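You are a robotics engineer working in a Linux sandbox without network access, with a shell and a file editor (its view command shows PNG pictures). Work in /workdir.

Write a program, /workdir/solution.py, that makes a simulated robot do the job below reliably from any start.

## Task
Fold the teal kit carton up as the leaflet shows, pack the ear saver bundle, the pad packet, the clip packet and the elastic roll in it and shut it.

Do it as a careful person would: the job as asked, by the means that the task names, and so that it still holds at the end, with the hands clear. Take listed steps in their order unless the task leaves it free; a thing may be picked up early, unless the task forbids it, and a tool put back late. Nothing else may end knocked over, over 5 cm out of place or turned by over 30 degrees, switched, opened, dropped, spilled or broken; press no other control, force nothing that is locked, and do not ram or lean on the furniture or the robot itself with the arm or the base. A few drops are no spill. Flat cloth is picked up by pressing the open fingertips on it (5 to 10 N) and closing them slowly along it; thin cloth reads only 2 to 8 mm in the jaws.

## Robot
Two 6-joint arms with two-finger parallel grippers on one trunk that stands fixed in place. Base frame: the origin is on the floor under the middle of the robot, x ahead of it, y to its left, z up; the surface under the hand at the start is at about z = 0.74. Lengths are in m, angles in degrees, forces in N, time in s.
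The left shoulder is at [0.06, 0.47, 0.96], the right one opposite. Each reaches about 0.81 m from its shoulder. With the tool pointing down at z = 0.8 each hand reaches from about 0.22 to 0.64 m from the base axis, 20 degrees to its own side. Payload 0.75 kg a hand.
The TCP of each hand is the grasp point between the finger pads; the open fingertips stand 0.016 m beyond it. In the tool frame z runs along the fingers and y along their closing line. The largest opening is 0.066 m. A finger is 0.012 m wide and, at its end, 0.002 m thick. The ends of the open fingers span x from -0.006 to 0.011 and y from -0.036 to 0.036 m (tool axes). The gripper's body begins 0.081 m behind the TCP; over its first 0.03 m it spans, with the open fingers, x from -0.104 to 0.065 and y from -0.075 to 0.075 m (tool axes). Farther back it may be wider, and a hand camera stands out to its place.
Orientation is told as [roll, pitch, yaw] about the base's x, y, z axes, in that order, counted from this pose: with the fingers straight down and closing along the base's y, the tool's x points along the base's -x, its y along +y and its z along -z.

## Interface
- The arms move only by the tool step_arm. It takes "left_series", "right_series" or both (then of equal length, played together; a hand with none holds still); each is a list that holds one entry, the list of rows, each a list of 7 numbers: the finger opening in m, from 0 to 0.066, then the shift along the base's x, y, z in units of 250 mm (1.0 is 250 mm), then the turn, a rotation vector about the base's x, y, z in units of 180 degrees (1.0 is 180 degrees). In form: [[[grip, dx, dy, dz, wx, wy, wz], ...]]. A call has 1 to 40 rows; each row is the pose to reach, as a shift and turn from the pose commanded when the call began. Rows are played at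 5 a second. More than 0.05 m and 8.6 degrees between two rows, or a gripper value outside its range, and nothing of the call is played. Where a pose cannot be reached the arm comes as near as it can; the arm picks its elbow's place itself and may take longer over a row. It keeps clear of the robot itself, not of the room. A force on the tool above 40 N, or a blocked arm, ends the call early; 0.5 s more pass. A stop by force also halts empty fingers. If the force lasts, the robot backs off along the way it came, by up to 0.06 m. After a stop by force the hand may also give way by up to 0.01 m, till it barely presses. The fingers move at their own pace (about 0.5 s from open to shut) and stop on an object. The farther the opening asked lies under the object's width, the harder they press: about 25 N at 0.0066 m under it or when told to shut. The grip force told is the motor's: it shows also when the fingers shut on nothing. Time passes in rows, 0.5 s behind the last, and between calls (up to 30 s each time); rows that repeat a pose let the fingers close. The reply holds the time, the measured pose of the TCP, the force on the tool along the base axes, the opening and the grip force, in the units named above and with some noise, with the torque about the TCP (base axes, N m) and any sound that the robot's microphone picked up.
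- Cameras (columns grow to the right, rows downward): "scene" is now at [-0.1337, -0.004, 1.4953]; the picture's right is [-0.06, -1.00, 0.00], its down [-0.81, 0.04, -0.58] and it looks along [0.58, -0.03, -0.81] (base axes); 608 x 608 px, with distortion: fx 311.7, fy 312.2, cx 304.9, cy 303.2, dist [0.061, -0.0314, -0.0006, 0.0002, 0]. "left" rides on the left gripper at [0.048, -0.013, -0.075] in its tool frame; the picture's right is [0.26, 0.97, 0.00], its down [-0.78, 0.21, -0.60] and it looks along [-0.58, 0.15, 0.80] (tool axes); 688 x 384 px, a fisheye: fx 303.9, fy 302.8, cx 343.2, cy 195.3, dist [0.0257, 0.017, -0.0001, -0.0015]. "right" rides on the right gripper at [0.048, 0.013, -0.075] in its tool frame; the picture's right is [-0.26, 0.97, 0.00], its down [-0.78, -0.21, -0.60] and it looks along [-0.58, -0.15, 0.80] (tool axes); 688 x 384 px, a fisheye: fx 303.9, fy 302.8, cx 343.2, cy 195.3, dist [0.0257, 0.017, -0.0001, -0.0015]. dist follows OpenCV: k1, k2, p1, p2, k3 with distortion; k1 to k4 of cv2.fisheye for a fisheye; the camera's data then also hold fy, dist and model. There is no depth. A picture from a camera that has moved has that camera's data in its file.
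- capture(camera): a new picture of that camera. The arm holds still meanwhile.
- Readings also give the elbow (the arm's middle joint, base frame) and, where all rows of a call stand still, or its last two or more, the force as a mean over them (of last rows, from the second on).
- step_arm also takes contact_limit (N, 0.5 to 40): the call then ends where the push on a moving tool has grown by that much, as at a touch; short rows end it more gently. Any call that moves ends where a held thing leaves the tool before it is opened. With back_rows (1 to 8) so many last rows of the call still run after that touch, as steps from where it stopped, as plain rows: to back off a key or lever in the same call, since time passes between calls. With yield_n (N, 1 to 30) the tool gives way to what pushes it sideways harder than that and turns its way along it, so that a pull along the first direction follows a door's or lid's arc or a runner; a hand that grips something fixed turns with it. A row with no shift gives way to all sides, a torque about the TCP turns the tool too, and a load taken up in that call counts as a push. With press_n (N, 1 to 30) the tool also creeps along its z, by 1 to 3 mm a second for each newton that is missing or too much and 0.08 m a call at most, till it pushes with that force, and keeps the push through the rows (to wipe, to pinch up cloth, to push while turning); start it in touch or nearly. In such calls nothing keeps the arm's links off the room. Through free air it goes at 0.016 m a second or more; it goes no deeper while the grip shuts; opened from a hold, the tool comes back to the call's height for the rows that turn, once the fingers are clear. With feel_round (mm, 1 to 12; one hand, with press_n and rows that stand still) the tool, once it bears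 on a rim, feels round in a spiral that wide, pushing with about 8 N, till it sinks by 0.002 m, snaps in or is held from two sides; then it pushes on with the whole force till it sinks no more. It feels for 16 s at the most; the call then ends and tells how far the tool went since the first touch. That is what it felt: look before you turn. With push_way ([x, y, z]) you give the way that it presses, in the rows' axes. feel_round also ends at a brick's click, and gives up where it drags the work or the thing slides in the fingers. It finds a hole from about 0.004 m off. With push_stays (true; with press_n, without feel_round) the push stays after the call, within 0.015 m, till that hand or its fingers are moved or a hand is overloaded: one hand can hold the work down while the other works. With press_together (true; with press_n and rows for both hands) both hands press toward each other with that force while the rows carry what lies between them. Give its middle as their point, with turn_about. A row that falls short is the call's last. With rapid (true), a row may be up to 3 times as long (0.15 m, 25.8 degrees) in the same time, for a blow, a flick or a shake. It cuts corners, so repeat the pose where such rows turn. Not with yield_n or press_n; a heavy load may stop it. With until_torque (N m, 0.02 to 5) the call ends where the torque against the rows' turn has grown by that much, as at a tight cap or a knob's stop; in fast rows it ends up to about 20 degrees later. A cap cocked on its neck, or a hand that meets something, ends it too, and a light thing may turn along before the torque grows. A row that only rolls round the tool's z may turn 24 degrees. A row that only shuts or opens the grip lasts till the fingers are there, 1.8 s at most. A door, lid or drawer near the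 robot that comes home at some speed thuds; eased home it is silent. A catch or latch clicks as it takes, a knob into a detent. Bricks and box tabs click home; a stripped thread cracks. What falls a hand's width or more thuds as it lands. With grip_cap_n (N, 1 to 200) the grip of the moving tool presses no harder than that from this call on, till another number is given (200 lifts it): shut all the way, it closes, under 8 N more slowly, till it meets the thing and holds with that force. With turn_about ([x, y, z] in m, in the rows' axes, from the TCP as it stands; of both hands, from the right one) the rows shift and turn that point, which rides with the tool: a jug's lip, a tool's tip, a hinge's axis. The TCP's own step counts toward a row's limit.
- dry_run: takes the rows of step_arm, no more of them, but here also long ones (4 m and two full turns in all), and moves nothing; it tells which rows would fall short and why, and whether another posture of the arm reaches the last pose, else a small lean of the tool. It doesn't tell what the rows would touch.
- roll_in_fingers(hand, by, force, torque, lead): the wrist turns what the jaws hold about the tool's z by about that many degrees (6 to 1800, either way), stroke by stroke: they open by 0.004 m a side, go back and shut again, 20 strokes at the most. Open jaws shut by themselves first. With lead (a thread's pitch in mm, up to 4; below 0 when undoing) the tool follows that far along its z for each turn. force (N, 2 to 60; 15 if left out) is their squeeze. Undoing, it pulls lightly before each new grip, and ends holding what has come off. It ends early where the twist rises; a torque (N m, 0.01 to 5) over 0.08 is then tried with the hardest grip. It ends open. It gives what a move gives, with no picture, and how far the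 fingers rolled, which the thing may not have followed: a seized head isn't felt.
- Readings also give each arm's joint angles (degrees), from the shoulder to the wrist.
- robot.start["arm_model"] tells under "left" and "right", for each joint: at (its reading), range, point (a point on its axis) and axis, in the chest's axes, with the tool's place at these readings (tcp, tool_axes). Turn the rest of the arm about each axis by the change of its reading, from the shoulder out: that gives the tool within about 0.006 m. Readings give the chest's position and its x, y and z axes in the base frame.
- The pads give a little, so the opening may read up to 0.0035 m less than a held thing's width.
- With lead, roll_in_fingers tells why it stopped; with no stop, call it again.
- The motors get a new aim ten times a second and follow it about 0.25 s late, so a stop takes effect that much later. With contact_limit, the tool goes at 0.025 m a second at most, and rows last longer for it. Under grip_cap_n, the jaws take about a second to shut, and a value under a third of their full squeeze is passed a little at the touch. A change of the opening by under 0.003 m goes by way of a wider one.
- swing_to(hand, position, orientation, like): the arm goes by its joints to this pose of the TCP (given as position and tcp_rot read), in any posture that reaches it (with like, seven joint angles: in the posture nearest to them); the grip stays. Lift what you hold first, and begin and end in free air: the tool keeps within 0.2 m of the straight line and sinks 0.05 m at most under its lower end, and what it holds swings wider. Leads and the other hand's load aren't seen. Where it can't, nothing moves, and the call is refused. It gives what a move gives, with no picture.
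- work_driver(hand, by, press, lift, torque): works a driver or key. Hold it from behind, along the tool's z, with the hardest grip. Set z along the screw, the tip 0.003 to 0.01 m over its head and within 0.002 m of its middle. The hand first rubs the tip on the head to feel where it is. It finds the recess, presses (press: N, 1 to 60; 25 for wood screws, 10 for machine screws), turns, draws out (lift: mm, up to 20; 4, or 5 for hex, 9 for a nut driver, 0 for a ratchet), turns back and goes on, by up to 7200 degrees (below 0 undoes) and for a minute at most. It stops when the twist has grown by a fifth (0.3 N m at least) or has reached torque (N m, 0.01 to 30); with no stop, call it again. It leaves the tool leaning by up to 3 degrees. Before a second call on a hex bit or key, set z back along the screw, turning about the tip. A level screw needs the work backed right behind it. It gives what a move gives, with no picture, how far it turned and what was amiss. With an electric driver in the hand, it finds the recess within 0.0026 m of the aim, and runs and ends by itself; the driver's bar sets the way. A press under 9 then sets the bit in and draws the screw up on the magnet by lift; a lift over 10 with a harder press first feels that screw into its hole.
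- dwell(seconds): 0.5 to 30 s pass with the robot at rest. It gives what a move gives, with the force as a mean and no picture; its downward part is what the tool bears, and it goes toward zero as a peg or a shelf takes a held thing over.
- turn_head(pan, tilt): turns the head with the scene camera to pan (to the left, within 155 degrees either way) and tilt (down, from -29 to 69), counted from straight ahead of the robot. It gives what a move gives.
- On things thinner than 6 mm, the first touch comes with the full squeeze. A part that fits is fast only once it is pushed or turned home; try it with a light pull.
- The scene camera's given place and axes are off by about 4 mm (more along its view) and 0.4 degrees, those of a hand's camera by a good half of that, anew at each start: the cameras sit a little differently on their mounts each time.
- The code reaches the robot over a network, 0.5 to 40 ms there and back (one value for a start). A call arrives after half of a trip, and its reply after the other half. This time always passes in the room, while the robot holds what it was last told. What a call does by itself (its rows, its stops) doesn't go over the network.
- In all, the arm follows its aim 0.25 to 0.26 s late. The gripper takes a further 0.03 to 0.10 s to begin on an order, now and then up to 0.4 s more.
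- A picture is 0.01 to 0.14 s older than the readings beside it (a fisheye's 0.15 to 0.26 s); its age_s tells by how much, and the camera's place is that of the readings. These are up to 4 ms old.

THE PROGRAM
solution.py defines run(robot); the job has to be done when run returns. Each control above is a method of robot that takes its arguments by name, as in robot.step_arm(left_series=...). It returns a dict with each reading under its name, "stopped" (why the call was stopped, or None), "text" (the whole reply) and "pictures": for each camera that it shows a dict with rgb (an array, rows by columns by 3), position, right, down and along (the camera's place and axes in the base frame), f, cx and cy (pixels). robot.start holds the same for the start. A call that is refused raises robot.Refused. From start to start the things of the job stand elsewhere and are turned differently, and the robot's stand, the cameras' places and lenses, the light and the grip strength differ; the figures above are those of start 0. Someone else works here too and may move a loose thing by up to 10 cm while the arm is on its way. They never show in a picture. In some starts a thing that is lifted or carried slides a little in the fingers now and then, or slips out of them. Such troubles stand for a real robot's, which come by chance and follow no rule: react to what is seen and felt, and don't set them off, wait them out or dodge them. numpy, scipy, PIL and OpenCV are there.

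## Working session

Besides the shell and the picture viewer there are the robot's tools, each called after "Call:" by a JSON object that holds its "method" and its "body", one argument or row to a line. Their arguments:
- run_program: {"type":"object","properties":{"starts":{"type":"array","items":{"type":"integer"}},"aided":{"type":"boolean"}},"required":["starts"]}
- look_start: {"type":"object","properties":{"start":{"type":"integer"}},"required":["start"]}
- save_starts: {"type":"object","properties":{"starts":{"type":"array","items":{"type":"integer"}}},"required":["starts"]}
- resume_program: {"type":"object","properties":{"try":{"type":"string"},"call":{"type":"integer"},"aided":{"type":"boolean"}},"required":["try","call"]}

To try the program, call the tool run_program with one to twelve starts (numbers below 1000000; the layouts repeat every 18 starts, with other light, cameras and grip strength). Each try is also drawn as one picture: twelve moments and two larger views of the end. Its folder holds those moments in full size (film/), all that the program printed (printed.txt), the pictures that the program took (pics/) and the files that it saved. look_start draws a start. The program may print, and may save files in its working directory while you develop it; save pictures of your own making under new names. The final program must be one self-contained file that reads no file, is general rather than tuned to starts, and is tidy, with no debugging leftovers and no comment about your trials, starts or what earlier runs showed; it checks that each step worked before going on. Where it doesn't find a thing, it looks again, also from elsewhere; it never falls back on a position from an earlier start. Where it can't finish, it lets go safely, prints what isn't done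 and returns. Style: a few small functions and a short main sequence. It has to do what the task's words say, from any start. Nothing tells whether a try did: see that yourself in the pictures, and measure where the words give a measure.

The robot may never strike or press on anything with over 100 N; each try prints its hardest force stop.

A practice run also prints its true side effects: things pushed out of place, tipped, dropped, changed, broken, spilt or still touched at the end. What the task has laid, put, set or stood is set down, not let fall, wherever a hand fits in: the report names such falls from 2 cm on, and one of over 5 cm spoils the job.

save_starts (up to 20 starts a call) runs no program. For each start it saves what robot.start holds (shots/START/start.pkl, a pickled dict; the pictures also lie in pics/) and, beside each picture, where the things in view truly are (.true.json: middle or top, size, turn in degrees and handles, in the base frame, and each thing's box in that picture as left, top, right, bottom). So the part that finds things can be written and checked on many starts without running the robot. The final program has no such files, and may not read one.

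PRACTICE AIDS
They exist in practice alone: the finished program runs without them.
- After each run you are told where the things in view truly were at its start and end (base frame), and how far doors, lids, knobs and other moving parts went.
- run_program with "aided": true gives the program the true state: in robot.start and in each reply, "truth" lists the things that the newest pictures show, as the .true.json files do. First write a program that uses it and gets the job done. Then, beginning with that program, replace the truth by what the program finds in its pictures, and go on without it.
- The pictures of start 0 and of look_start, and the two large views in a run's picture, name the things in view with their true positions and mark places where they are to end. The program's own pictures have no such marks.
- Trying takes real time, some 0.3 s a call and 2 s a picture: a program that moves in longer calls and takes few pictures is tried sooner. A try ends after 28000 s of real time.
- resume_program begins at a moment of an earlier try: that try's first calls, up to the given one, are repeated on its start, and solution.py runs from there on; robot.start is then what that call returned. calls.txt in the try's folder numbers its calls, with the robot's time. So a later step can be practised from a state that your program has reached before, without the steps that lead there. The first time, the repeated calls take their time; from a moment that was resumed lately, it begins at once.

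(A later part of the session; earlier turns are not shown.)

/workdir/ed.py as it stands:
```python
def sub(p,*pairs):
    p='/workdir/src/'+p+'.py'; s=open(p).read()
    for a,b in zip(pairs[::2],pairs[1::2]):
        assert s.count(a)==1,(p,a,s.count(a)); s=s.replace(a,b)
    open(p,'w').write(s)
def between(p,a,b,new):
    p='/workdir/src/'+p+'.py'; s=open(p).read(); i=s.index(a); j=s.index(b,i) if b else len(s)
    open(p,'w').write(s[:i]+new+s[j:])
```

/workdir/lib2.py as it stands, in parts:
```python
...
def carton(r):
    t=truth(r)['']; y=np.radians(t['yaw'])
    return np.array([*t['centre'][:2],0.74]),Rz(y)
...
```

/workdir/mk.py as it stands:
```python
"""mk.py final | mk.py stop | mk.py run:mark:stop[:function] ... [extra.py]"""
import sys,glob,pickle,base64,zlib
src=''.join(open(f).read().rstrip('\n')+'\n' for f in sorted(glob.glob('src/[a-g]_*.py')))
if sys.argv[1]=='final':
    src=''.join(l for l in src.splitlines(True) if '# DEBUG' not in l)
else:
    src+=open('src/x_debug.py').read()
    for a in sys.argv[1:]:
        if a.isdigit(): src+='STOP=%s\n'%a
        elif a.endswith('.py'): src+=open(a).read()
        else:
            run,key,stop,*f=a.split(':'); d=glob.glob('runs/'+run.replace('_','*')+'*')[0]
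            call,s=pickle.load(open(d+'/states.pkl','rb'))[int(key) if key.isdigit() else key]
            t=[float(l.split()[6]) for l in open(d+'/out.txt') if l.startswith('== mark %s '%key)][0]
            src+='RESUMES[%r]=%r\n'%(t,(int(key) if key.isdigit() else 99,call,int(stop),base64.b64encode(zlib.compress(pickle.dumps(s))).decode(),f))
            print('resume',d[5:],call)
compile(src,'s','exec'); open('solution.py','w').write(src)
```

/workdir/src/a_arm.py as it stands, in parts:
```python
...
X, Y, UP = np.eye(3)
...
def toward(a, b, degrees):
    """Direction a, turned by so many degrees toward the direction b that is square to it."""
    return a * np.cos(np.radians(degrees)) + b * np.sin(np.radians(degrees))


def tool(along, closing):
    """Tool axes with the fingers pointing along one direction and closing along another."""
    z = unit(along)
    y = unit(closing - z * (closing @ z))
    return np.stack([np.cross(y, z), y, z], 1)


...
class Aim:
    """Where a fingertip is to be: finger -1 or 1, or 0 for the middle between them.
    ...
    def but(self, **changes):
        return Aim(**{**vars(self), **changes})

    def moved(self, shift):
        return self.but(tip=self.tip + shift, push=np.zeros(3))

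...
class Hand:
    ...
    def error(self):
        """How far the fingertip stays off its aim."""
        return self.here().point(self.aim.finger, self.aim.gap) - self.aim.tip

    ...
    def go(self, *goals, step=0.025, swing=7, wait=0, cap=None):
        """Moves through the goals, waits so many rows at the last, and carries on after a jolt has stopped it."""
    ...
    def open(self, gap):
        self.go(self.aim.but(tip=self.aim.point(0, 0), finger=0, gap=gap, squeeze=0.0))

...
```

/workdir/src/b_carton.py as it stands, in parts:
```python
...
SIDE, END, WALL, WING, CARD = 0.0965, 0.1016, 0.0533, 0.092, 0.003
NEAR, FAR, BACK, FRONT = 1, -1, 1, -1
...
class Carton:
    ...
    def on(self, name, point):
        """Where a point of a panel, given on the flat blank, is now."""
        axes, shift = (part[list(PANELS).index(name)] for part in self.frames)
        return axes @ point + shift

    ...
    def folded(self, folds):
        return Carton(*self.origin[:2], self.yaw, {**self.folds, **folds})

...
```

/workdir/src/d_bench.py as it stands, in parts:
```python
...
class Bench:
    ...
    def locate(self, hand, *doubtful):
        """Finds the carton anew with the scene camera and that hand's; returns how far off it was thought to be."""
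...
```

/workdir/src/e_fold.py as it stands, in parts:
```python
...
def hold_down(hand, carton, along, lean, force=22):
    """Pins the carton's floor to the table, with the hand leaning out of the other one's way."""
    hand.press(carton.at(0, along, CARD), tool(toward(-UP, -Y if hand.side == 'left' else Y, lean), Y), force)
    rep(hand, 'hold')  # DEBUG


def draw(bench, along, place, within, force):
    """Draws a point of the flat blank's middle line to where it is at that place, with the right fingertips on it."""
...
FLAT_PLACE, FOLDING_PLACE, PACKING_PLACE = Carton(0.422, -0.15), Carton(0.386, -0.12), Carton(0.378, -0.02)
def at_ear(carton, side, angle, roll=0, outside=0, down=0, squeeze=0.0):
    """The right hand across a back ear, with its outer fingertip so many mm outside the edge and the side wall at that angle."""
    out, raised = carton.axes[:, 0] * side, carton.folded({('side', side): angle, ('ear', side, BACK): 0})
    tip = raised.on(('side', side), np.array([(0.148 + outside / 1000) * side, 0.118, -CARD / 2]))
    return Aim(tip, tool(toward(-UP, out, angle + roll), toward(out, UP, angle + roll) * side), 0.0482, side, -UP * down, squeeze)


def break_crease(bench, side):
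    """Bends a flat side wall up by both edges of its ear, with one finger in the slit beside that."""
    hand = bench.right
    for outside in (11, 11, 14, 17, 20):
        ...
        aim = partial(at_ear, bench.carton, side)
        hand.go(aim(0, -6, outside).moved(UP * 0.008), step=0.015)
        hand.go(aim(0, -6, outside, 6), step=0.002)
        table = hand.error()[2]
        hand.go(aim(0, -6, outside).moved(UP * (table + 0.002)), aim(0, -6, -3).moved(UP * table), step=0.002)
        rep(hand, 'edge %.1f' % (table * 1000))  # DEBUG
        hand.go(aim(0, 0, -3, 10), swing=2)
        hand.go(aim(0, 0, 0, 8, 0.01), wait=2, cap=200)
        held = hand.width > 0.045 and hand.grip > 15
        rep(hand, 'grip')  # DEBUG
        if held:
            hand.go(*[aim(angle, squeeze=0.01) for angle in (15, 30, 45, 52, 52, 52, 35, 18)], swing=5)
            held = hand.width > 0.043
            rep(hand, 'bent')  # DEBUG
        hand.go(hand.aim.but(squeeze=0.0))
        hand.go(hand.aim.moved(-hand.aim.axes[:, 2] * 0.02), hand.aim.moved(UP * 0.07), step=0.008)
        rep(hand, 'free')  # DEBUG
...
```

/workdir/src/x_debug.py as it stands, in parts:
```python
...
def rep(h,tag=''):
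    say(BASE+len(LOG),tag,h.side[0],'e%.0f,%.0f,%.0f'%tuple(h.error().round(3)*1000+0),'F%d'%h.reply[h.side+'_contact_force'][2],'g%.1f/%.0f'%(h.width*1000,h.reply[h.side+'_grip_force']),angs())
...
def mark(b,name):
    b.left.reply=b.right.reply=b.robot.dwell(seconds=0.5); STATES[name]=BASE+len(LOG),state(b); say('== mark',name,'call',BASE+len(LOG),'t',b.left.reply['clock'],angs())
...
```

```bash
cd /workdir; cat src/f_pack.py src/f_shut.py
```

```text
# ---------------------------------------------------------------- moving the parts

SQUARE = np.stack(np.meshgrid(np.linspace(-0.5, 0.5, 11), np.linspace(-0.5, 0.5, 9), 0), -1).reshape(-1, 3)
HAND_CORNERS = np.array([(x, y * side, -z) for side in (-1, 1) for x, y, z in [
    (22, 50, 50), (-22, 50, 50), (22, 62, 75), (-22, 62, 75), (66, 8, 86), (66, 25, 86), (45, 55, 90), (25, 78, 97), (0, 78, 97),
    (-25, 78, 97), (-45, 59, 97), (-65, 40, 97), (-85, 30, 97), (-104, 15, 97), (50, 15, 160), (-50, 15, 160)]]) / 1000
PACKING_LEANS = 12, 18, 0
Room = namedtuple('Room', 'hand outside wish floor leans', defaults=(0.0, (0, 10, -12, 20, 30, -24, 40)))


def crowding(chart, part, places, margin, fingers=True):
    """How much of a map's marks the part would cover at each place, with a margin and the fingers at its sides."""
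    points = SQUARE * (part.length + 2 * margin, part.width + 2 * margin, 0)
    if fingers:
        points = np.r_[points, SQUARE * (5 * margin, part.width + 0.016 + 3.3 * margin, 0)]
    return marked(chart, places[..., None, :] + points @ turn(UP, part.yaw).T).mean(-1)


def others(bench, part):
    return drawn(other.outlines()[0] for other in bench.parts.values() if other.name != part.name)


def grip_on(part, lean, roll=0.0):
    """The hand across the part, heading along its yaw."""
    gap = min(0.066, part.width + 0.02)
    height = 0.005 + abs(np.radians(roll)) * gap / 2.4
    return Aim(part.middle + UP * height, leaning(toward(X, Y, part.yaw), lean) @ turn(X, roll), gap)


def corners(aim, ample=1.0):
    return HAND_CORNERS * (ample, ample, 1) @ aim.axes.T


def best_grip(bench, hand, part, lean, wary):
    """The part, turned as that hand best takes it at that lean, and the hand's sideways lean; or None."""
    crowd, costs, most = others(bench, part), {}, np.degrees(0.008 / part.width)
    for taken, roll in product(part.symmetries(), np.array([0, -1, 1, -1.5, 1.5]) * most):
        grip = grip_on(taken, lean, roll)
        if bench.clutter.leaves_room(grip.tip, corners(grip), wary):
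            costs[taken, roll] = (abs(grip.joints(hand.side)[5]) + 10 * abs(roll) + 15000 * taken.width
                                  + 2000 * crowding(crowd, taken, part.middle, 0.008))
    return next(((taken, roll) for taken, roll in sorted(costs, key=costs.get) if hand.can_reach(grip_on(taken, lean, roll))), None)


def best_place(bench, part, lean, room):
    """The part as it would lie at the best free place in the room, or None."""
    stride = 1 if room.floor else 2
    places = np.pad(GRID[::stride, ::stride][~room.outside[::stride, ::stride]], [(0, 0), (0, 1)], constant_values=TABLE)
    crowd, costs = others(bench, part) | bench.clutter.plain, {}
    for yaw in np.arange(-30, 136, 15) * (-1 if room.hand is bench.left else 1):
        placed, free = part._replace(yaw=yaw), places
        for now_or_later in (lean, PACKING_LEANS[0]):
            free = free[bench.clutter.leaves_room(free, corners(grip_on(placed, now_or_later), 1.1))]
        free = free[crowding(room.outside, placed, free, 0.01 if room.floor else 0.013, room.floor) == 0]
        free = free[crowding(crowd, placed, free, 0.001 if room.floor else 0.005) == 0]
        cost = np.linalg.norm(free - room.wish.middle, axis=1) + crowding(crowd, placed, free, 0.008) / 4
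        for (x, y, _), value in zip(free, cost + 0.08 * abs(np.sin(np.radians(yaw - room.wish.yaw)))):
            costs[placed._replace(x=x, y=y)] = value
    easy = (placed for placed in sorted(costs, key=costs.get) if room.hand.leeway(grip_on(placed, lean)) > 0)
    return next((placed for placed in islice(easy, 0, 60, 12) if room.hand.can_reach(grip_on(placed, lean))), None)


def plan_move(bench, parts, rooms):
    """The first move that can be made of one of these parts into one of these rooms."""
    for part, room in ((part, room(bench, part)) for part in parts for room in rooms):
        if abs(room.hand.other.aim.tip[1]) < 0.35:
            bench.stand_by(room.hand.other)
        for wary, lean in product((True, False), room.leans):
            grip = best_grip(bench, room.hand, part, lean, wary)
            placed = grip and best_place(bench, grip[0], lean, room)
            if placed:
                return room.hand, *grip, lean, placed, room.floor
    raise Failed(f'there is no way to move the {parts[0].name}')


def clear_way(bench, hand, start, goal):
    """The lowest way to the goal that keeps the hand off the clutter: it turns on the way, at the end or at the start."""
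    wary = all(bench.clutter.leaves_room(aim.tip, corners(aim)) for aim in (start, goal))
    for height in (0, 0.04, 0.08, 0.12):
        first, last = start.moved(UP * height), goal.moved(UP * height)
        for between in (last, last.but(axes=first.axes), first.but(axes=last.axes)):
            aims = hand.route(first, between, 0.03, 20) + hand.route(between, last, 0.03, 20)
            if all(hand.leeway(aim) > -3 and bench.clutter.leaves_room(aim.tip, corners(aim), wary) for aim in aims):
                return first, between, last, goal
    return start.moved(UP * 0.04), goal.moved(UP * 0.04), goal


def look_at(bench, hand, part, lean, roll):
    """The part as the hand's camera shows it from above and, where there is room, from a little behind; or None."""
    above = grip_on(part, lean, roll).moved(UP * 0.08).but(gap=0.066)
    behind = above.moved(-toward(X, Y, part.yaw) * max(0.0, 0.02 + 0.075 * np.radians(lean)))
    hand.go(*clear_way(bench, hand, hand.aim, behind if bench.clutter.leaves_room(behind.tip, corners(behind, 1.15)) else above))
    seen = find_part(part, bench.view(hand), 0.04)
    report_part(bench, seen)  # DEBUG
    return seen


def carry(bench, hand, start, goal, height):
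    way = clear_way(bench, hand, start.moved(UP * height), goal.moved(UP * height))
    hand.go(*[aim.but(gap=0.0) for aim in way], step=0.018)


def follow_carton(bench, hand, goal):
    """A goal in the carton, shifted to where that now lies; None if it is out of sight or out of reach."""
    found = find_carton(turned(bench.carton, 24), [bench.view(), bench.view(hand)])
    if not found or abs(found.yaw - bench.carton.yaw) > 5:
        return None
    shifted = goal.moved(found.origin - bench.carton.origin)
    say('  follow', (shifted.tip - goal.tip).round(3))  # DEBUG
    return shifted if found.distance(bench.carton) < 0.01 or hand.can_reach(shifted) else None


def move(bench, hand, part, roll, lean, placed, floor):
    """Looks at the part from close by, takes it and sets it down as planned; afterwards the bench knows where it lies."""
    def holds():
        return abs(hand.width - part.width) < 0.012

    say('move', part.name, hand.side, 'yaw %.0f roll %.0f lean %d to %.3f %.3f %d' % (part.yaw, roll, lean, *placed[4:]))  # DEBUG
    seen = look_at(bench, hand, part, lean, roll)
    if seen and np.linalg.norm(seen.middle - part.middle) < 0.015 and abs(seen.yaw - part.yaw) < 10:
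        grip, height = grip_on(seen, lean, roll), 0.068 if floor else 0.032
        goal = grip_on(placed, lean).but(tip=placed.middle + UP * (grip.tip[2] - TABLE + floor))
        hand.go(grip.moved(UP * 0.06), grip, step=0.012)
        rep(hand, 'at part')  # DEBUG
        hand.shut(16)
        if holds():
            carry(bench, hand, grip, goal, height)
        rep(hand, 'carried')  # DEBUG
        if holds() and floor:
            planned, goal = goal, follow_carton(bench, hand, goal) or grip
            carry(bench, hand, planned, goal, height)
        if holds():
            hand.go(goal.but(gap=0.0), step=0.01)
            if goal is not grip:
                seen, roll = placed._replace(x=goal.tip[0], y=goal.tip[1]), 0.0
        hand.open(min(0.066, max(hand.width, part.width) + 0.01))
        hand.rise(0.06)
        seen = look_at(bench, hand, seen, lean, roll)
    if seen:
        bench.parts[part.name] = seen
    else:
        bench.stand_by(hand)
        bench.find(part)


def halfway(bench, part):
    """The table between the hands."""
    return Room(bench.right, ~drawn([rectangle(0.26, 0.22) + (0.35, 0.1, 0)]), part._replace(x=0.32, y=0.1, yaw=90))


def aside(bench, part):
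    """The table to the left of where the carton is folded."""
    x, y = np.moveaxis(GRID, -1, 0)
    free = (y > np.select([abs(x - 0.37) < 0.035, x > 0.535], [0.135, 0.06], 0.105)) & (y < 0.4) & (x < 0.62)
    return Room(bench.left, ~free, part._replace(x=np.clip(part.x, 0.28, 0.48), y=0.16, yaw=90))


def inside(bench, part):
    carton, (across, along, yaw) = bench.carton, SLOTS[part.name]
    x, y, _ = carton.at(across, along, 0)
    floor = drawn([carton.origin + rectangle(2 * SIDE - CARD, 2 * SIDE - 2 * CARD) @ carton.axes.T])
    return Room(bench.left, ~floor, part._replace(x=x, y=y, yaw=carton.yaw + yaw), CARD, PACKING_LEANS)


def not_yet(bench, room):
    return [part for part in bench.parts.values() if crowding(room(bench, part).outside, part, part.middle, 0.005, False)]


def make_room(bench):
    """Moves those parts aside that lie where the carton is to be folded: the long one first, then the farthest."""
    for _ in range(16):
        waiting = not_yet(bench, aside)
        if not waiting:
            return bench.stand_by(bench.left)
        waiting.sort(key=lambda part: (part.length < 0.1, -np.linalg.norm(part.middle - SHOULDER['left'])))
        move(bench, *plan_move(bench, waiting, (aside, halfway)))
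    raise Failed('the parts could not be moved aside')


def pack(bench):
    for _ in range(20):
        waiting = not_yet(bench, inside)
        if not waiting:
            return
        move(bench, *plan_move(bench, waiting, (inside, aside, halfway)))
        if bench.locate(bench.left) > 0.015 or bench.carton.distance(PACKING_PLACE) > 0.045:
            bring(bench, PACKING_PLACE, 0.025)
            bench.stand_by()
            for kind in KIT:
                bench.find(kind)
    raise Failed('the parts could not be put in')


# ---------------------------------------------------------------- shutting

def before_front(carton, ahead, height, down=0):
    """The open left hand facing the front wall, with its fingertips so many mm outside that and over the table."""
    return Aim(carton.at(0, -END - ahead / 1000, height / 1000), leaning(carton.axes[:, 1], 47), 0.066, push=-UP * down)


def lid_seen(bench, back, lid, flap):
    """Looks at the lid, expected with these folds, and returns how far it is turned over: 180 degrees when shut."""
    bench.carton = bench.carton.folded({'back': back, 'lid': lid, 'flap': flap})
    bench.locate(bench.left, 'lid', 'flap')
    return bench.carton.folds['back'] + bench.carton.folds['lid']


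def swing_lid_over(bench):
    """Pushes the back wall up and the lid over from behind, while the left hand keeps the box from sliding."""
    (left, right), carton = bench.hands, bench.carton
    right.go(*[under_lid(carton, *stage).but(gap=0.0) for stage in [(45, 0.45), (10, 0.42), (10, 0.315)]])
    left.go(before_front(carton, 30, 80), before_front(carton, 7, 36))
    right.go(under_lid(carton, 30, 0.315).but(gap=0.0), *[behind_lid(carton, *stage) for stage in [
        (45, 0, 0.15, 60), (60, 0, 0.13, 66), (72, 2, 0.09, 66), (82, 3, 0.054, 66)]])
    rep(right, 'lid up')  # DEBUG
    right.go(behind_lid(carton, 91, 8, lean=66), behind_lid(carton, 92, 22, lean=66),
             *[behind_lid(carton, 92 - lid / 60, lid) for lid in (28, 35, 43, 50, 60, 70)], step=0.006)
    rep(right, 'lid 70')  # DEBUG
    left.go(before_front(carton, 35, 55), before_front(carton, 50, 130))
    return lid_seen(bench, 90, 66, 70) > 145


def tuck_flap(bench):
    """Pushes the flap in with the left fingertips, and lowers the lid with both hands in turn till it is behind the front wall."""
    (left, right), carton = bench.hands, bench.carton
    lid, flap = np.clip((carton.folds['lid'], carton.folds['flap']), (60, 55), (76, 85))

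    def at_flap(lid, flap, off):
        tip = carton.folded({'lid': lid, 'flap': flap}).on('flap', np.array([0, 0.374, -off / 1000]))
        return before_front(carton, 0, 0).but(tip=tip)

    left.go(at_flap(lid, flap, 30), at_flap(lid, flap, 2), at_flap(lid, 92, 0), at_flap(lid + 2, 115, -1), step=0.006)
    for lower in np.linspace(lid + 2, 78, 5)[1:]:
        right.go(behind_lid(carton, 90.5, lower + max(0, 69 - lid)), step=0.004)
        left.go(at_flap(lower, 115, -1), step=0.006)
        rep(left, 'tuck')  # DEBUG
    right.go(behind_lid(carton, 90, 89).but(push=-UP * 7), step=0.004)
    rep(right, '83')  # DEBUG
    left.go(left.aim.moved(-carton.axes[:, 1] * 0.014), step=0.002)
    rep(left, 'eased')  # DEBUG
    left.go(before_front(carton, 25, 75), before_front(carton, 40, 120))
    if lid_seen(bench, 89, 86, 92) > 170.5 and bench.carton.folds['flap'] > 82:
        return True
    right.go(behind_lid(bench.carton, 90, 70), step=0.004)
    lid_seen(bench, 89, 68, 70)
    return False


def press_lid(bench):
    left, carton = bench.left, bench.carton
    left.go(before_front(carton, -32, 115), before_front(carton, -32, 80))
    left.go(before_front(carton, -32, 62, 2), step=0.005, wait=25)
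    rep(left, 'shut')  # DEBUG


def shut_lid(bench):
    left, right = bench.hands
    for _ in range(4):
        left.go(Aim(bench.carton.at(0, -0.12, 0.12), leaning(bench.carton.axes[:, 1], 5), 0.066))
        bench.locate(left)
        if bench.carton.folds['back'] + bench.carton.folds['lid'] < 75:
            bring(bench, PACKING_PLACE, 0.05)
        tucked = swing_lid_over(bench) and any(tuck_flap(bench) for _ in range(3))
        if tucked:
            press_lid(bench)
        right.go(right.aim.moved(-right.aim.axes[:, 2] * 0.12))
        left.go(left.aim.moved(UP * 0.03), before_front(bench.carton, 40, 130))
        rep(left, 'free')  # DEBUG
        bench.stand_by(right)
        if lid_seen(bench, *((90, 90, 90) if tucked else (52, 44, 70))) > 174:
            return bench.stand_by(left)
    raise Failed('the lid would not stay shut')
```

```bash
cd /workdir; cat > ex.py <<'EOF'
def trial(bench, side, tag, inward=0, up=0, swing=5, roll=0, relatch=False, bend=True):
    hand = bench.right
    outside = 11
    hand.go(at_ear(bench.carton, side, 0, -6, outside).moved(UP * 0.075))
    bench.locate(hand)
    aim = partial(at_ear, bench.carton, side)
    hand.go(aim(0, -6, outside).moved(UP * 0.008), step=0.015)
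    hand.go(aim(0, -6, outside, 6), step=0.002)
    table = hand.error()[2]
    hand.go(aim(0, -6, outside).moved(UP * (table + 0.002)), aim(0, -6, -3).moved(UP * table), step=0.002)
    hand.go(aim(0, 0, -3, 10), swing=2)
    hand.go(aim(0, 0, 0, 8, 0.01), wait=2, cap=200)
    rep(hand, tag + ' grip')
    sq = 0.01
    if relatch:
        for sq in relatch:
            hand.go(aim(0, 0, 0, 8, sq), wait=2)
            rep(hand, tag + ' again')
    held = False
    if bend:
        aims = [aim(angle, roll * min(1, angle / 30), squeeze=sq) for angle in (15, 30, 45, 52, 52, 52, 35, 18)]
        hand.go(*[a.but(push=-a.axes[:, 1] * side * inward + UP * up) for a in aims[:-2]], *aims[-2:], swing=swing)
        held = hand.width > 0.043
        rep(hand, tag + ' bent')
    hand.go(hand.aim.but(squeeze=0.0))
    hand.go(hand.aim.moved(-hand.aim.axes[:, 2] * 0.02), hand.aim.moved(UP * 0.07), step=0.008)
    rep(hand, 'free')
    return held or TRUE['left side' if side == FAR else 'right side']['now'] > 9

def prep(bench):
    draw(bench, -0.085, FLAT_PLACE, 0.01, 12)
    hold_down(bench.left, bench.carton, -0.085, 35, 11)
    draw(bench, 0.14, FLAT_PLACE, 0.012, 19)
    bench.left.go(bench.left.aim.but(push=-UP * 22))
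    mark(bench, 'p')

def exa(bench):
    trial(bench, FAR, 'relatch', relatch=(0.014, 0.02, 0.0482), bend=False)
    for side in (FAR, NEAR):
        for tag, k in [('in6', dict(inward=6)), ('in12', dict(inward=12)), ('fast', dict(swing=8)), ('slow', dict(swing=2)),
                       ('roll', dict(roll=-6, up=8)), ('relatch', dict(relatch=(0.015,)))]:
            if trial(bench, side, tag, **k): break
EOF
python3 mk.py 114_325:3:3:prep:exa 114_347:3:3:prep:exa ex.py
```

```text
resume 114_start325 115
resume 114_start347 103
```

Call:
{"method": "resume_program", "body": {
  "try": "114_start325",
  "call": 115,
  "aided": true
}}

```text
start 325: the program ran to its end; ended at 316 s after 71 calls; force stops 1, the hardest at 40 N; side effects: fs visor tipped; fs visor was pushed out of place; kit box is still touched; picture: runs/115_start325/film.png
truly, at the start (base frame, m): teal kit carton middle [0.325, -0.341, 0.741], turned 161.0 degrees; ear saver bundle middle [0.492, 0.068, 0.75], turned 19.0 degrees; teal kit carton inside top [0.324, -0.343, 0.743], turned 161.0 degrees; pad packet middle [0.462, -0.049, 0.751], turned 45.0 degrees; clip packet middle [0.293, 0.063, 0.751], turned -95.0 degrees; elastic roll middle [0.337, -0.065, 0.75], turned -125.0 degrees; teal kit carton left side middle [0.442, -0.38, 0.741], turned to 0.0 degrees (shut 90.0, open 0.0); teal kit carton left back ear middle [0.401, -0.501, 0.741], turned to 0.0 degrees (shut 90.0, open 0.0); teal kit carton left front ear middle [0.482, -0.26, 0.741], turned to -0.0 degrees (shut 90.0, open 0.0); leaflet middle [0.692, -0.392, 0.873], turned -82.0 degrees; teal kit carton back wall middle [0.284, -0.463, 0.741], turned to -0.0 degrees (shut 90.0, open 0.0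); teal kit carton front wall middle [0.366, -0.22, 0.741], turned to -0.0 degrees (shut 90.0, open 0.0); teal kit carton wall top middle [0.375, -0.191, 0.741], turned to -0.0 degrees (shut 90.0, open 0.0); teal kit carton inner wall middle [0.385, -0.163, 0.741], turned to -0.0 degrees (shut 90.0, open 0.0); wide pad middle [0.245, 0.23, 0.749], turned -85.0 degrees; teal kit carton right side middle [0.208, -0.302, 0.741], turned to 0.0 degrees (shut 90.0, open 0.0)
truly, at the end (base frame, m): teal kit carton middle [0.424, -0.147, 0.741], turned 176.0 degrees; ear saver bundle middle [0.549, 0.16, 0.75], turned -75.0 degrees; teal kit carton inside top [0.424, -0.149, 0.743], turned 176.0 degrees; pad packet middle [0.329, 0.251, 0.751], turned -91.0 degrees; clip packet middle [0.469, 0.141, 0.751], turned 1.0 degrees; elastic roll middle [0.332, 0.176, 0.75], turned -125.0 degrees; teal kit carton front wall middle [0.434, -0.019, 0.742], turned to 0.3 degrees (shut 90.0, open 0.0); teal kit carton wall top middle [0.437, 0.011, 0.742], turned to -0.0 degrees (shut 90.0, open 0.0); teal kit carton right back ear middle [0.293, -0.265, 0.75], turned to 1.3 degrees (shut 90.0, open 0.0); teal kit carton inner wall middle [0.439, 0.04, 0.742], turned to -0.0 degrees (shut 90.0, open 0.0); teal kit carton right front ear middle [0.313, -0.01, 0.749], turned to 0.2 degrees (shut 90.0, open 0.0); teal kit carton left front ear middle [0.556, -0.029, 0.749], turned to 0.1 degrees (shut 90.0, open 0.0); teal kit carton right side middle [0.303, -0.138, 0.749], turned to 16.2 degrees (shut 90.0, open 0.0); teal kit carton back wall middle [0.415, -0.275, 0.741], turned to -0.0 degrees (shut 90.0, open 0.0); teal kit carton left side middle [0.546, -0.156, 0.749], turned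 to 17.1 degrees (shut 90.0, open 0.0); teal kit carton right lid wing middle [0.292, -0.392, 0.742], turned to 0.2 degrees (shut 90.0, open 0.0)
truly, parts that move: teal kit carton left side turns from 90 (shut) to 0 (open) degrees: 0 at the start, -0.1 to 17.1 on the way, 17.1 at the end; teal kit carton left back ear turns from 90 (shut) to 0 (open) degrees: 0 at the start, -0.8 to 4.8 on the way, 1.2 at the end; teal kit carton left front ear turns from 90 (shut) to 0 (open) degrees: -0 at the start, -0 to 0.1 on the way, 0.1 at the end; teal kit carton back wall turns from 90 (shut) to 0 (open) degrees: -0 at the start, -0.4 to -0 on the way, -0 at the end; teal kit carton front wall turns from 90 (shut) to 0 (open) degrees: -0 at the start, -0 to 0.3 on the way, 0.3 at the end; teal kit carton wall top turns from 90 (shut) to 0 (open) degrees: -0 at the start, -0 to -0 on the way, -0 at the end; teal kit carton inner wall turns from 90 (shut) to 0 (open) degrees: -0 at the start, -0 to -0 on the way, -0 at the end; teal kit carton right side turns from 90 (shut) to 0 (open) degrees: 0 at the start, 0 to 16.2 on the way, 16.2 at the end
```

```bash
cd /workdir; d=$(ls -d runs/* | sort | tail -1); echo $d; cat $d/out.txt; python3 pv.py 114_325 41 42 43 48 49 50 51 52 53 54 2>&1 | tail -3; cat pv.py
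```

```text
runs/115_start325
120 see 322,-343/161.0 err -3,-2/-0.0
122 hold r e-1,-1,-1 F5 g0.0/14 C325,-340,741/161/0
123 slid r e-2,0,-2 F5 g0.0/15 C394,-147,741/161/0
127 see 392,-150/160.6 err -2,-3/-0.4
130 see 392,-150/160.7 err -2,-3/-0.3
132 hold l e1,2,-1 F9 g0.0/4 
135 see 393,-150/160.6 err -1,-2/-0.4
137 hold r e-4,-2,-1 F13 g0.0/14 
STOP 12 stopped in row 4 (right hand): the force on the tool passed its limit at 40 N (t
142 slid r e1,0,-1 F14 g0.8/0 C429,-146,741/176/0
146 see 428,-149/175.3 err -1,-3/-0.7
149 see 427,-149/175.4 err -2,-3/-0.6
== mark p call 151 t 250.6 
154 see 427,-149/175.4 err -2,-3/-0.6
159 relatch grip r e-3,-2,-1 F4 g46.6/18 C426,-146,742/175/0
160 relatch again r e-3,-2,-1 F5 g46.6/17 
161 relatch again r e-3,-2,-1 F5 g46.6/17 
162 relatch again r e-3,-2,-1 F5 g46.6/17 
164 free r e0,0,-1 F-1 g48.1/0 
167 see 425,-149/174.9 err -1,-3/-0.1
172 in6 grip r e-2,-2,-1 F6 g46.5/18 
173 in6 bent r e-1,0,-2 F-2 g46.5/18 ls=17 
175 free r e0,0,-1 F-3 g47.7/0 
178 see 424,-149/175.2 err -1,-2/-0.8
183 in6 grip r e0,0,-1 F1 g46.5/17 
184 in6 bent r e1,-1,-1 F-5 g46.5/18 rs=16 
186 free r e0,-1,1 F-2 g48.0/0 C424,-147,741/176/0
    n,k,r=L[int(a)-1-base]; im=np.array(r['pictures'][k['camera']]['rgb'])[:,:,::-1].astype('uint8')
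                                                      ~^^^^^^^^^^
KeyError: 'camera'
"""pv.py run call... : montage of captured pictures (scene cropped)"""
import pickle,sys,glob,cv2,numpy as np
d=glob.glob('runs/'+sys.argv[1].replace('_','*')+'*')[0]
s,L=pickle.load(open(d+'/log.pkl','rb')); R=[]; base=0
for a in sys.argv[2:]:
    if a[0]=='b': base=int(a[1:]); continue
    n,k,r=L[int(a)-1-base]; im=np.array(r['pictures'][k['camera']]['rgb'])[:,:,::-1].astype('uint8')
    if k['camera']=='scene': im=cv2.resize(im[220:388,150:450],(688,384),interpolation=cv2.INTER_CUBIC)
    im=im.copy(); cv2.putText(im,a,(5,20),0,.7,(0,0,255),2); R.append(im)
R+=[R[0]*0]*(len(R)%2); cv2.imwrite('pics/a.png',np.vstack([np.hstack(R[i:i+2]) for i in range(0,len(R),2)]))
```

```bash
cd /workdir; python3 - <<'EOF'
s=open('ex.py').read()
s=s.replace("relatch=False, bend=True)","relatch=False, bend=True, cap=200)").replace("wait=2, cap=200)","wait=5, cap=cap)")
s=s[:s.index('def exa')]+'''def exa(bench):
    for side in (FAR, NEAR):
        for cap, (tag, k) in product((12, 14, 200), [('in6', dict(inward=6)), ('in12', dict(inward=12)), ('in9fast', dict(inward=9, swing=8)),
                       ('in9roll', dict(inward=9, roll=-6, up=6))]):
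            if trial(bench, side, '%d %s' % (cap, tag), cap=cap, **k): break
'''
open('ex.py','w').write(s)
EOF
python3 mk.py 114_325:3:3:prep:exa 114_347:3:3:prep:exa ex.py; sed -n 38,62p runs/114_start325/calls.txt | cut -c1-150
```

```text
resume 114_start325 115
resume 114_start347 103
38 53.1 s capture
39 54.2 s dwell
40 54.2 s dry_run
41 54.6 s dry_run
42 59.3 s step_arm
43 59.3 s capture
44 62.3 s step_arm
45 65.2 s step_arm
46 66.5 s step_arm
47 68.2 s step_arm
48 70.2 s step_arm
49 70.2 s capture
50 73.3 s step_arm
51 73.3 s capture
52 73.5 s dry_run
53 73.9 s dry_run
54 78.8 s step_arm
55 78.8 s capture
56 81.5 s step_arm
57 83.8 s step_arm
58 88.4 s step_arm
59 90.1 s step_arm
60 91.7 s step_arm
61 93.4 s step_arm
62 95.3 s step_arm
```

Call:
{"method": "resume_program", "body": {
  "try": "114_start347",
  "call": 103,
  "aided": true
}}

```text
start 347: the program ran to its end; ended at 286 s after 73 calls; force stops 1, the hardest at 40 N; side effects: kit box is still touched; picture: runs/116_start347/film.png
truly, at the start (base frame, m): teal kit carton middle [0.374, -0.347, 0.741], turned 174.0 degrees; ear saver bundle middle [0.441, 0.112, 0.75], turned -64.0 degrees; teal kit carton inside top [0.374, -0.349, 0.743], turned 174.0 degrees; pad packet middle [0.442, -0.023, 0.751], turned -1.0 degrees; clip packet middle [0.54, -0.014, 0.751], turned -126.0 degrees; elastic roll middle [0.345, -0.071, 0.75], turned 86.0 degrees; teal kit carton left side middle [0.496, -0.361, 0.741], turned to 0.0 degrees (shut 90.0, open 0.0); teal kit carton front wall middle [0.388, -0.22, 0.741], turned to -0.0 degrees (shut 90.0, open 0.0); teal kit carton left front ear middle [0.51, -0.234, 0.741], turned to -0.0 degrees (shut 90.0, open 0.0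); teal kit carton wall top middle [0.391, -0.19, 0.741], turned to -0.0 degrees (shut 90.0, open 0.0); teal kit carton back wall middle [0.36, -0.475, 0.741], turned to -0.0 degrees (shut 90.0, open 0.0); teal kit carton right side middle [0.252, -0.334, 0.741], turned to 0.0 degrees (shut 90.0, open 0.0); teal kit carton inner wall middle [0.395, -0.161, 0.741], turned to -0.0 degrees (shut 90.0, open 0.0); teal kit carton left back ear middle [0.482, -0.488, 0.741], turned to 0.0 degrees (shut 90.0, open 0.0); teal kit carton right front ear middle [0.266, -0.207, 0.741], turned to -0.0 degrees (shut 90.0, open 0.0); teal kit carton right back ear middle [0.238, -0.461, 0.741], turned to 0.0 degrees (shut 90.0, open 0.0)
truly, at the end (base frame, m): teal kit carton middle [0.418, -0.156, 0.741], turned 179.0 degrees; ear saver bundle middle [0.398, 0.204, 0.75], turned -91.0 degrees; teal kit carton inside top [0.418, -0.158, 0.743], turned 179.0 degrees; pad packet middle [0.558, 0.145, 0.751], turned -60.0 degrees; clip packet middle [0.481, 0.151, 0.751], turned -62.0 degrees; elastic roll middle [0.327, 0.172, 0.75], turned 26.0 degrees; teal kit carton front wall middle [0.42, -0.028, 0.742], turned to 0.7 degrees (shut 90.0, open 0.0); teal kit carton wall top middle [0.421, 0.002, 0.742], turned to -0.0 degrees (shut 90.0, open 0.0); teal kit carton right back ear middle [0.293, -0.282, 0.748], turned to 0.3 degrees (shut 90.0, open 0.0); teal kit carton inner wall middle [0.421, 0.031, 0.742], turned to -0.0 degrees (shut 90.0, open 0.0); teal kit carton right front ear middle [0.298, -0.027, 0.748], turned to 0.3 degrees (shut 90.0, open 0.0); teal kit carton left front ear middle [0.542, -0.031, 0.75], turned to 0.0 degrees (shut 90.0, open 0.0); teal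 kit carton right side middle [0.295, -0.154, 0.748], turned to 14.8 degrees (shut 90.0, open 0.0); teal kit carton back wall middle [0.415, -0.285, 0.741], turned to 0.0 degrees (shut 90.0, open 0.0); teal kit carton left side middle [0.539, -0.159, 0.75], turned to 19.6 degrees (shut 90.0, open 0.0); teal kit carton right lid wing middle [0.3, -0.409, 0.742], turned to 0.2 degrees (shut 90.0, open 0.0)
truly, parts that move: teal kit carton left side turns from 90 (shut) to 0 (open) degrees: 0 at the start, 0 to 19.6 on the way, 19.6 at the end; teal kit carton front wall turns from 90 (shut) to 0 (open) degrees: -0 at the start, -0 to 0.7 on the way, 0.7 at the end; teal kit carton left front ear turns from 90 (shut) to 0 (open) degrees: -0 at the start, -0 to 0.1 on the way, 0 at the end; teal kit carton wall top turns from 90 (shut) to 0 (open) degrees: -0 at the start, -0 to -0 on the way, -0 at the end; teal kit carton back wall turns from 90 (shut) to 0 (open) degrees: -0 at the start, -0.7 to -0 on the way, 0 at the end; teal kit carton right side turns from 90 (shut) to 0 (open) degrees: 0 at the start, 0 to 14.8 on the way, 14.8 at the end; teal kit carton inner wall turns from 90 (shut) to 0 (open) degrees: -0 at the start, -0 to -0 on the way, -0 at the end; teal kit carton left back ear turns from 90 (shut) to 0 (open) degrees: 0 at the start, -0.2 to 4.1 on the way, 1.3 at the end
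```

```bash
cd /workdir; d=$(ls -d runs/* | sort | tail -1); echo $d; grep -v -E ' see | free ' $d/out.txt | cut -c1-90
```

```text
runs/116_start347
110 hold r e0,-1,-1 F8 g0.0/16 C374,-347,741/174/0
111 slid r e-2,0,-1 F5 g0.0/15 C408,-160,741/173/0
120 hold l e0,0,0 F8 g0.0/9 
125 hold r e-3,-1,-2 F14 g0.0/15 
STOP 5 stopped in row 4 (right hand): the force on the tool passed its limit at 40 N (t
130 slid r e-1,-1,-2 F12 g0.0/0 C419,-158,741/178/0
== mark p call 139 t 213.0 
147 12 in6 grip r e-3,-1,-2 F3 g46.8/11 C417,-157,741/177/0
STOP 24 stopped in row 9 (right hand): the held thing left the tool; the commanded pose 
152 12 in6 bent r e0,1,0 F-1 g37.8/0 ls=4 C419,-157,741/178/0
162 12 in12 grip r e-2,-2,-2 F2 g46.6/11 C417,-157,742/178/0
163 12 in12 bent r e-2,0,-2 F-2 g46.8/11 ls=19 
173 12 in6 grip r e1,0,-1 F0 g46.6/12 
174 12 in6 bent r e2,-1,-1 F-4 g46.6/12 rs=14 rbe=3 
```

```bash
cd /workdir; python3 - <<'EOF'
from ed import *
sub('e_fold','''    """The right hand across a back ear, with its outer fingertip so many mm outside the edge and the side wall at that angle."""
    out, raised = carton.axes[:, 0] * side, carton.folded({('side', side): angle, ('ear', side, BACK): 0})
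    tip = raised.on(('side', side), np.array([(0.148 + outside / 1000) * side, 0.118, -CARD / 2]))
    return Aim(tip, tool(toward(-UP, out, angle + roll), toward(out, UP, angle + roll) * side), 0.0482, side, -UP * down, squeeze)
''','''    """The right hand across a back ear, with its outer fingertip so many mm outside the edge and the side wall at that angle.

    As the wall rises, that finger pushes toward the crease, which keeps the edge from slipping off it.
    """
    out, raised = carton.axes[:, 0] * side, carton.folded({('side', side): angle, ('ear', side, BACK): 0})
    tip = raised.on(('side', side), np.array([(0.148 + outside / 1000) * side, 0.118, -CARD / 2]))
    push = -UP * down - toward(out, UP, angle) * min(angle, 10)
    return Aim(tip, tool(toward(-UP, out, angle + roll), toward(out, UP, angle + roll) * side), 0.0482, side, push, squeeze)
''',
"held = hand.width > 0.045 and hand.grip > 15","held = hand.width > 0.045 and hand.grip > 9",
"hand.go(hand.aim.but(squeeze=0.0))\n        hand.go(hand.aim.moved(-hand","hand.go(hand.aim.moved(0).but(squeeze=0.0))\n        hand.go(hand.aim.moved(-hand")
EOF
python3 pv.py 114_325 43 49 51 55 63 68; ls runs/114_start325/film | head -20
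```

```text
00_0s.png
01_31s.png
02_52s.png
03_73s.png
04_104s.png
05_155s.png
06_217s.png
07_268s.png
08_307s.png
09_334s.png
10_361s.png
11_386s.png
```

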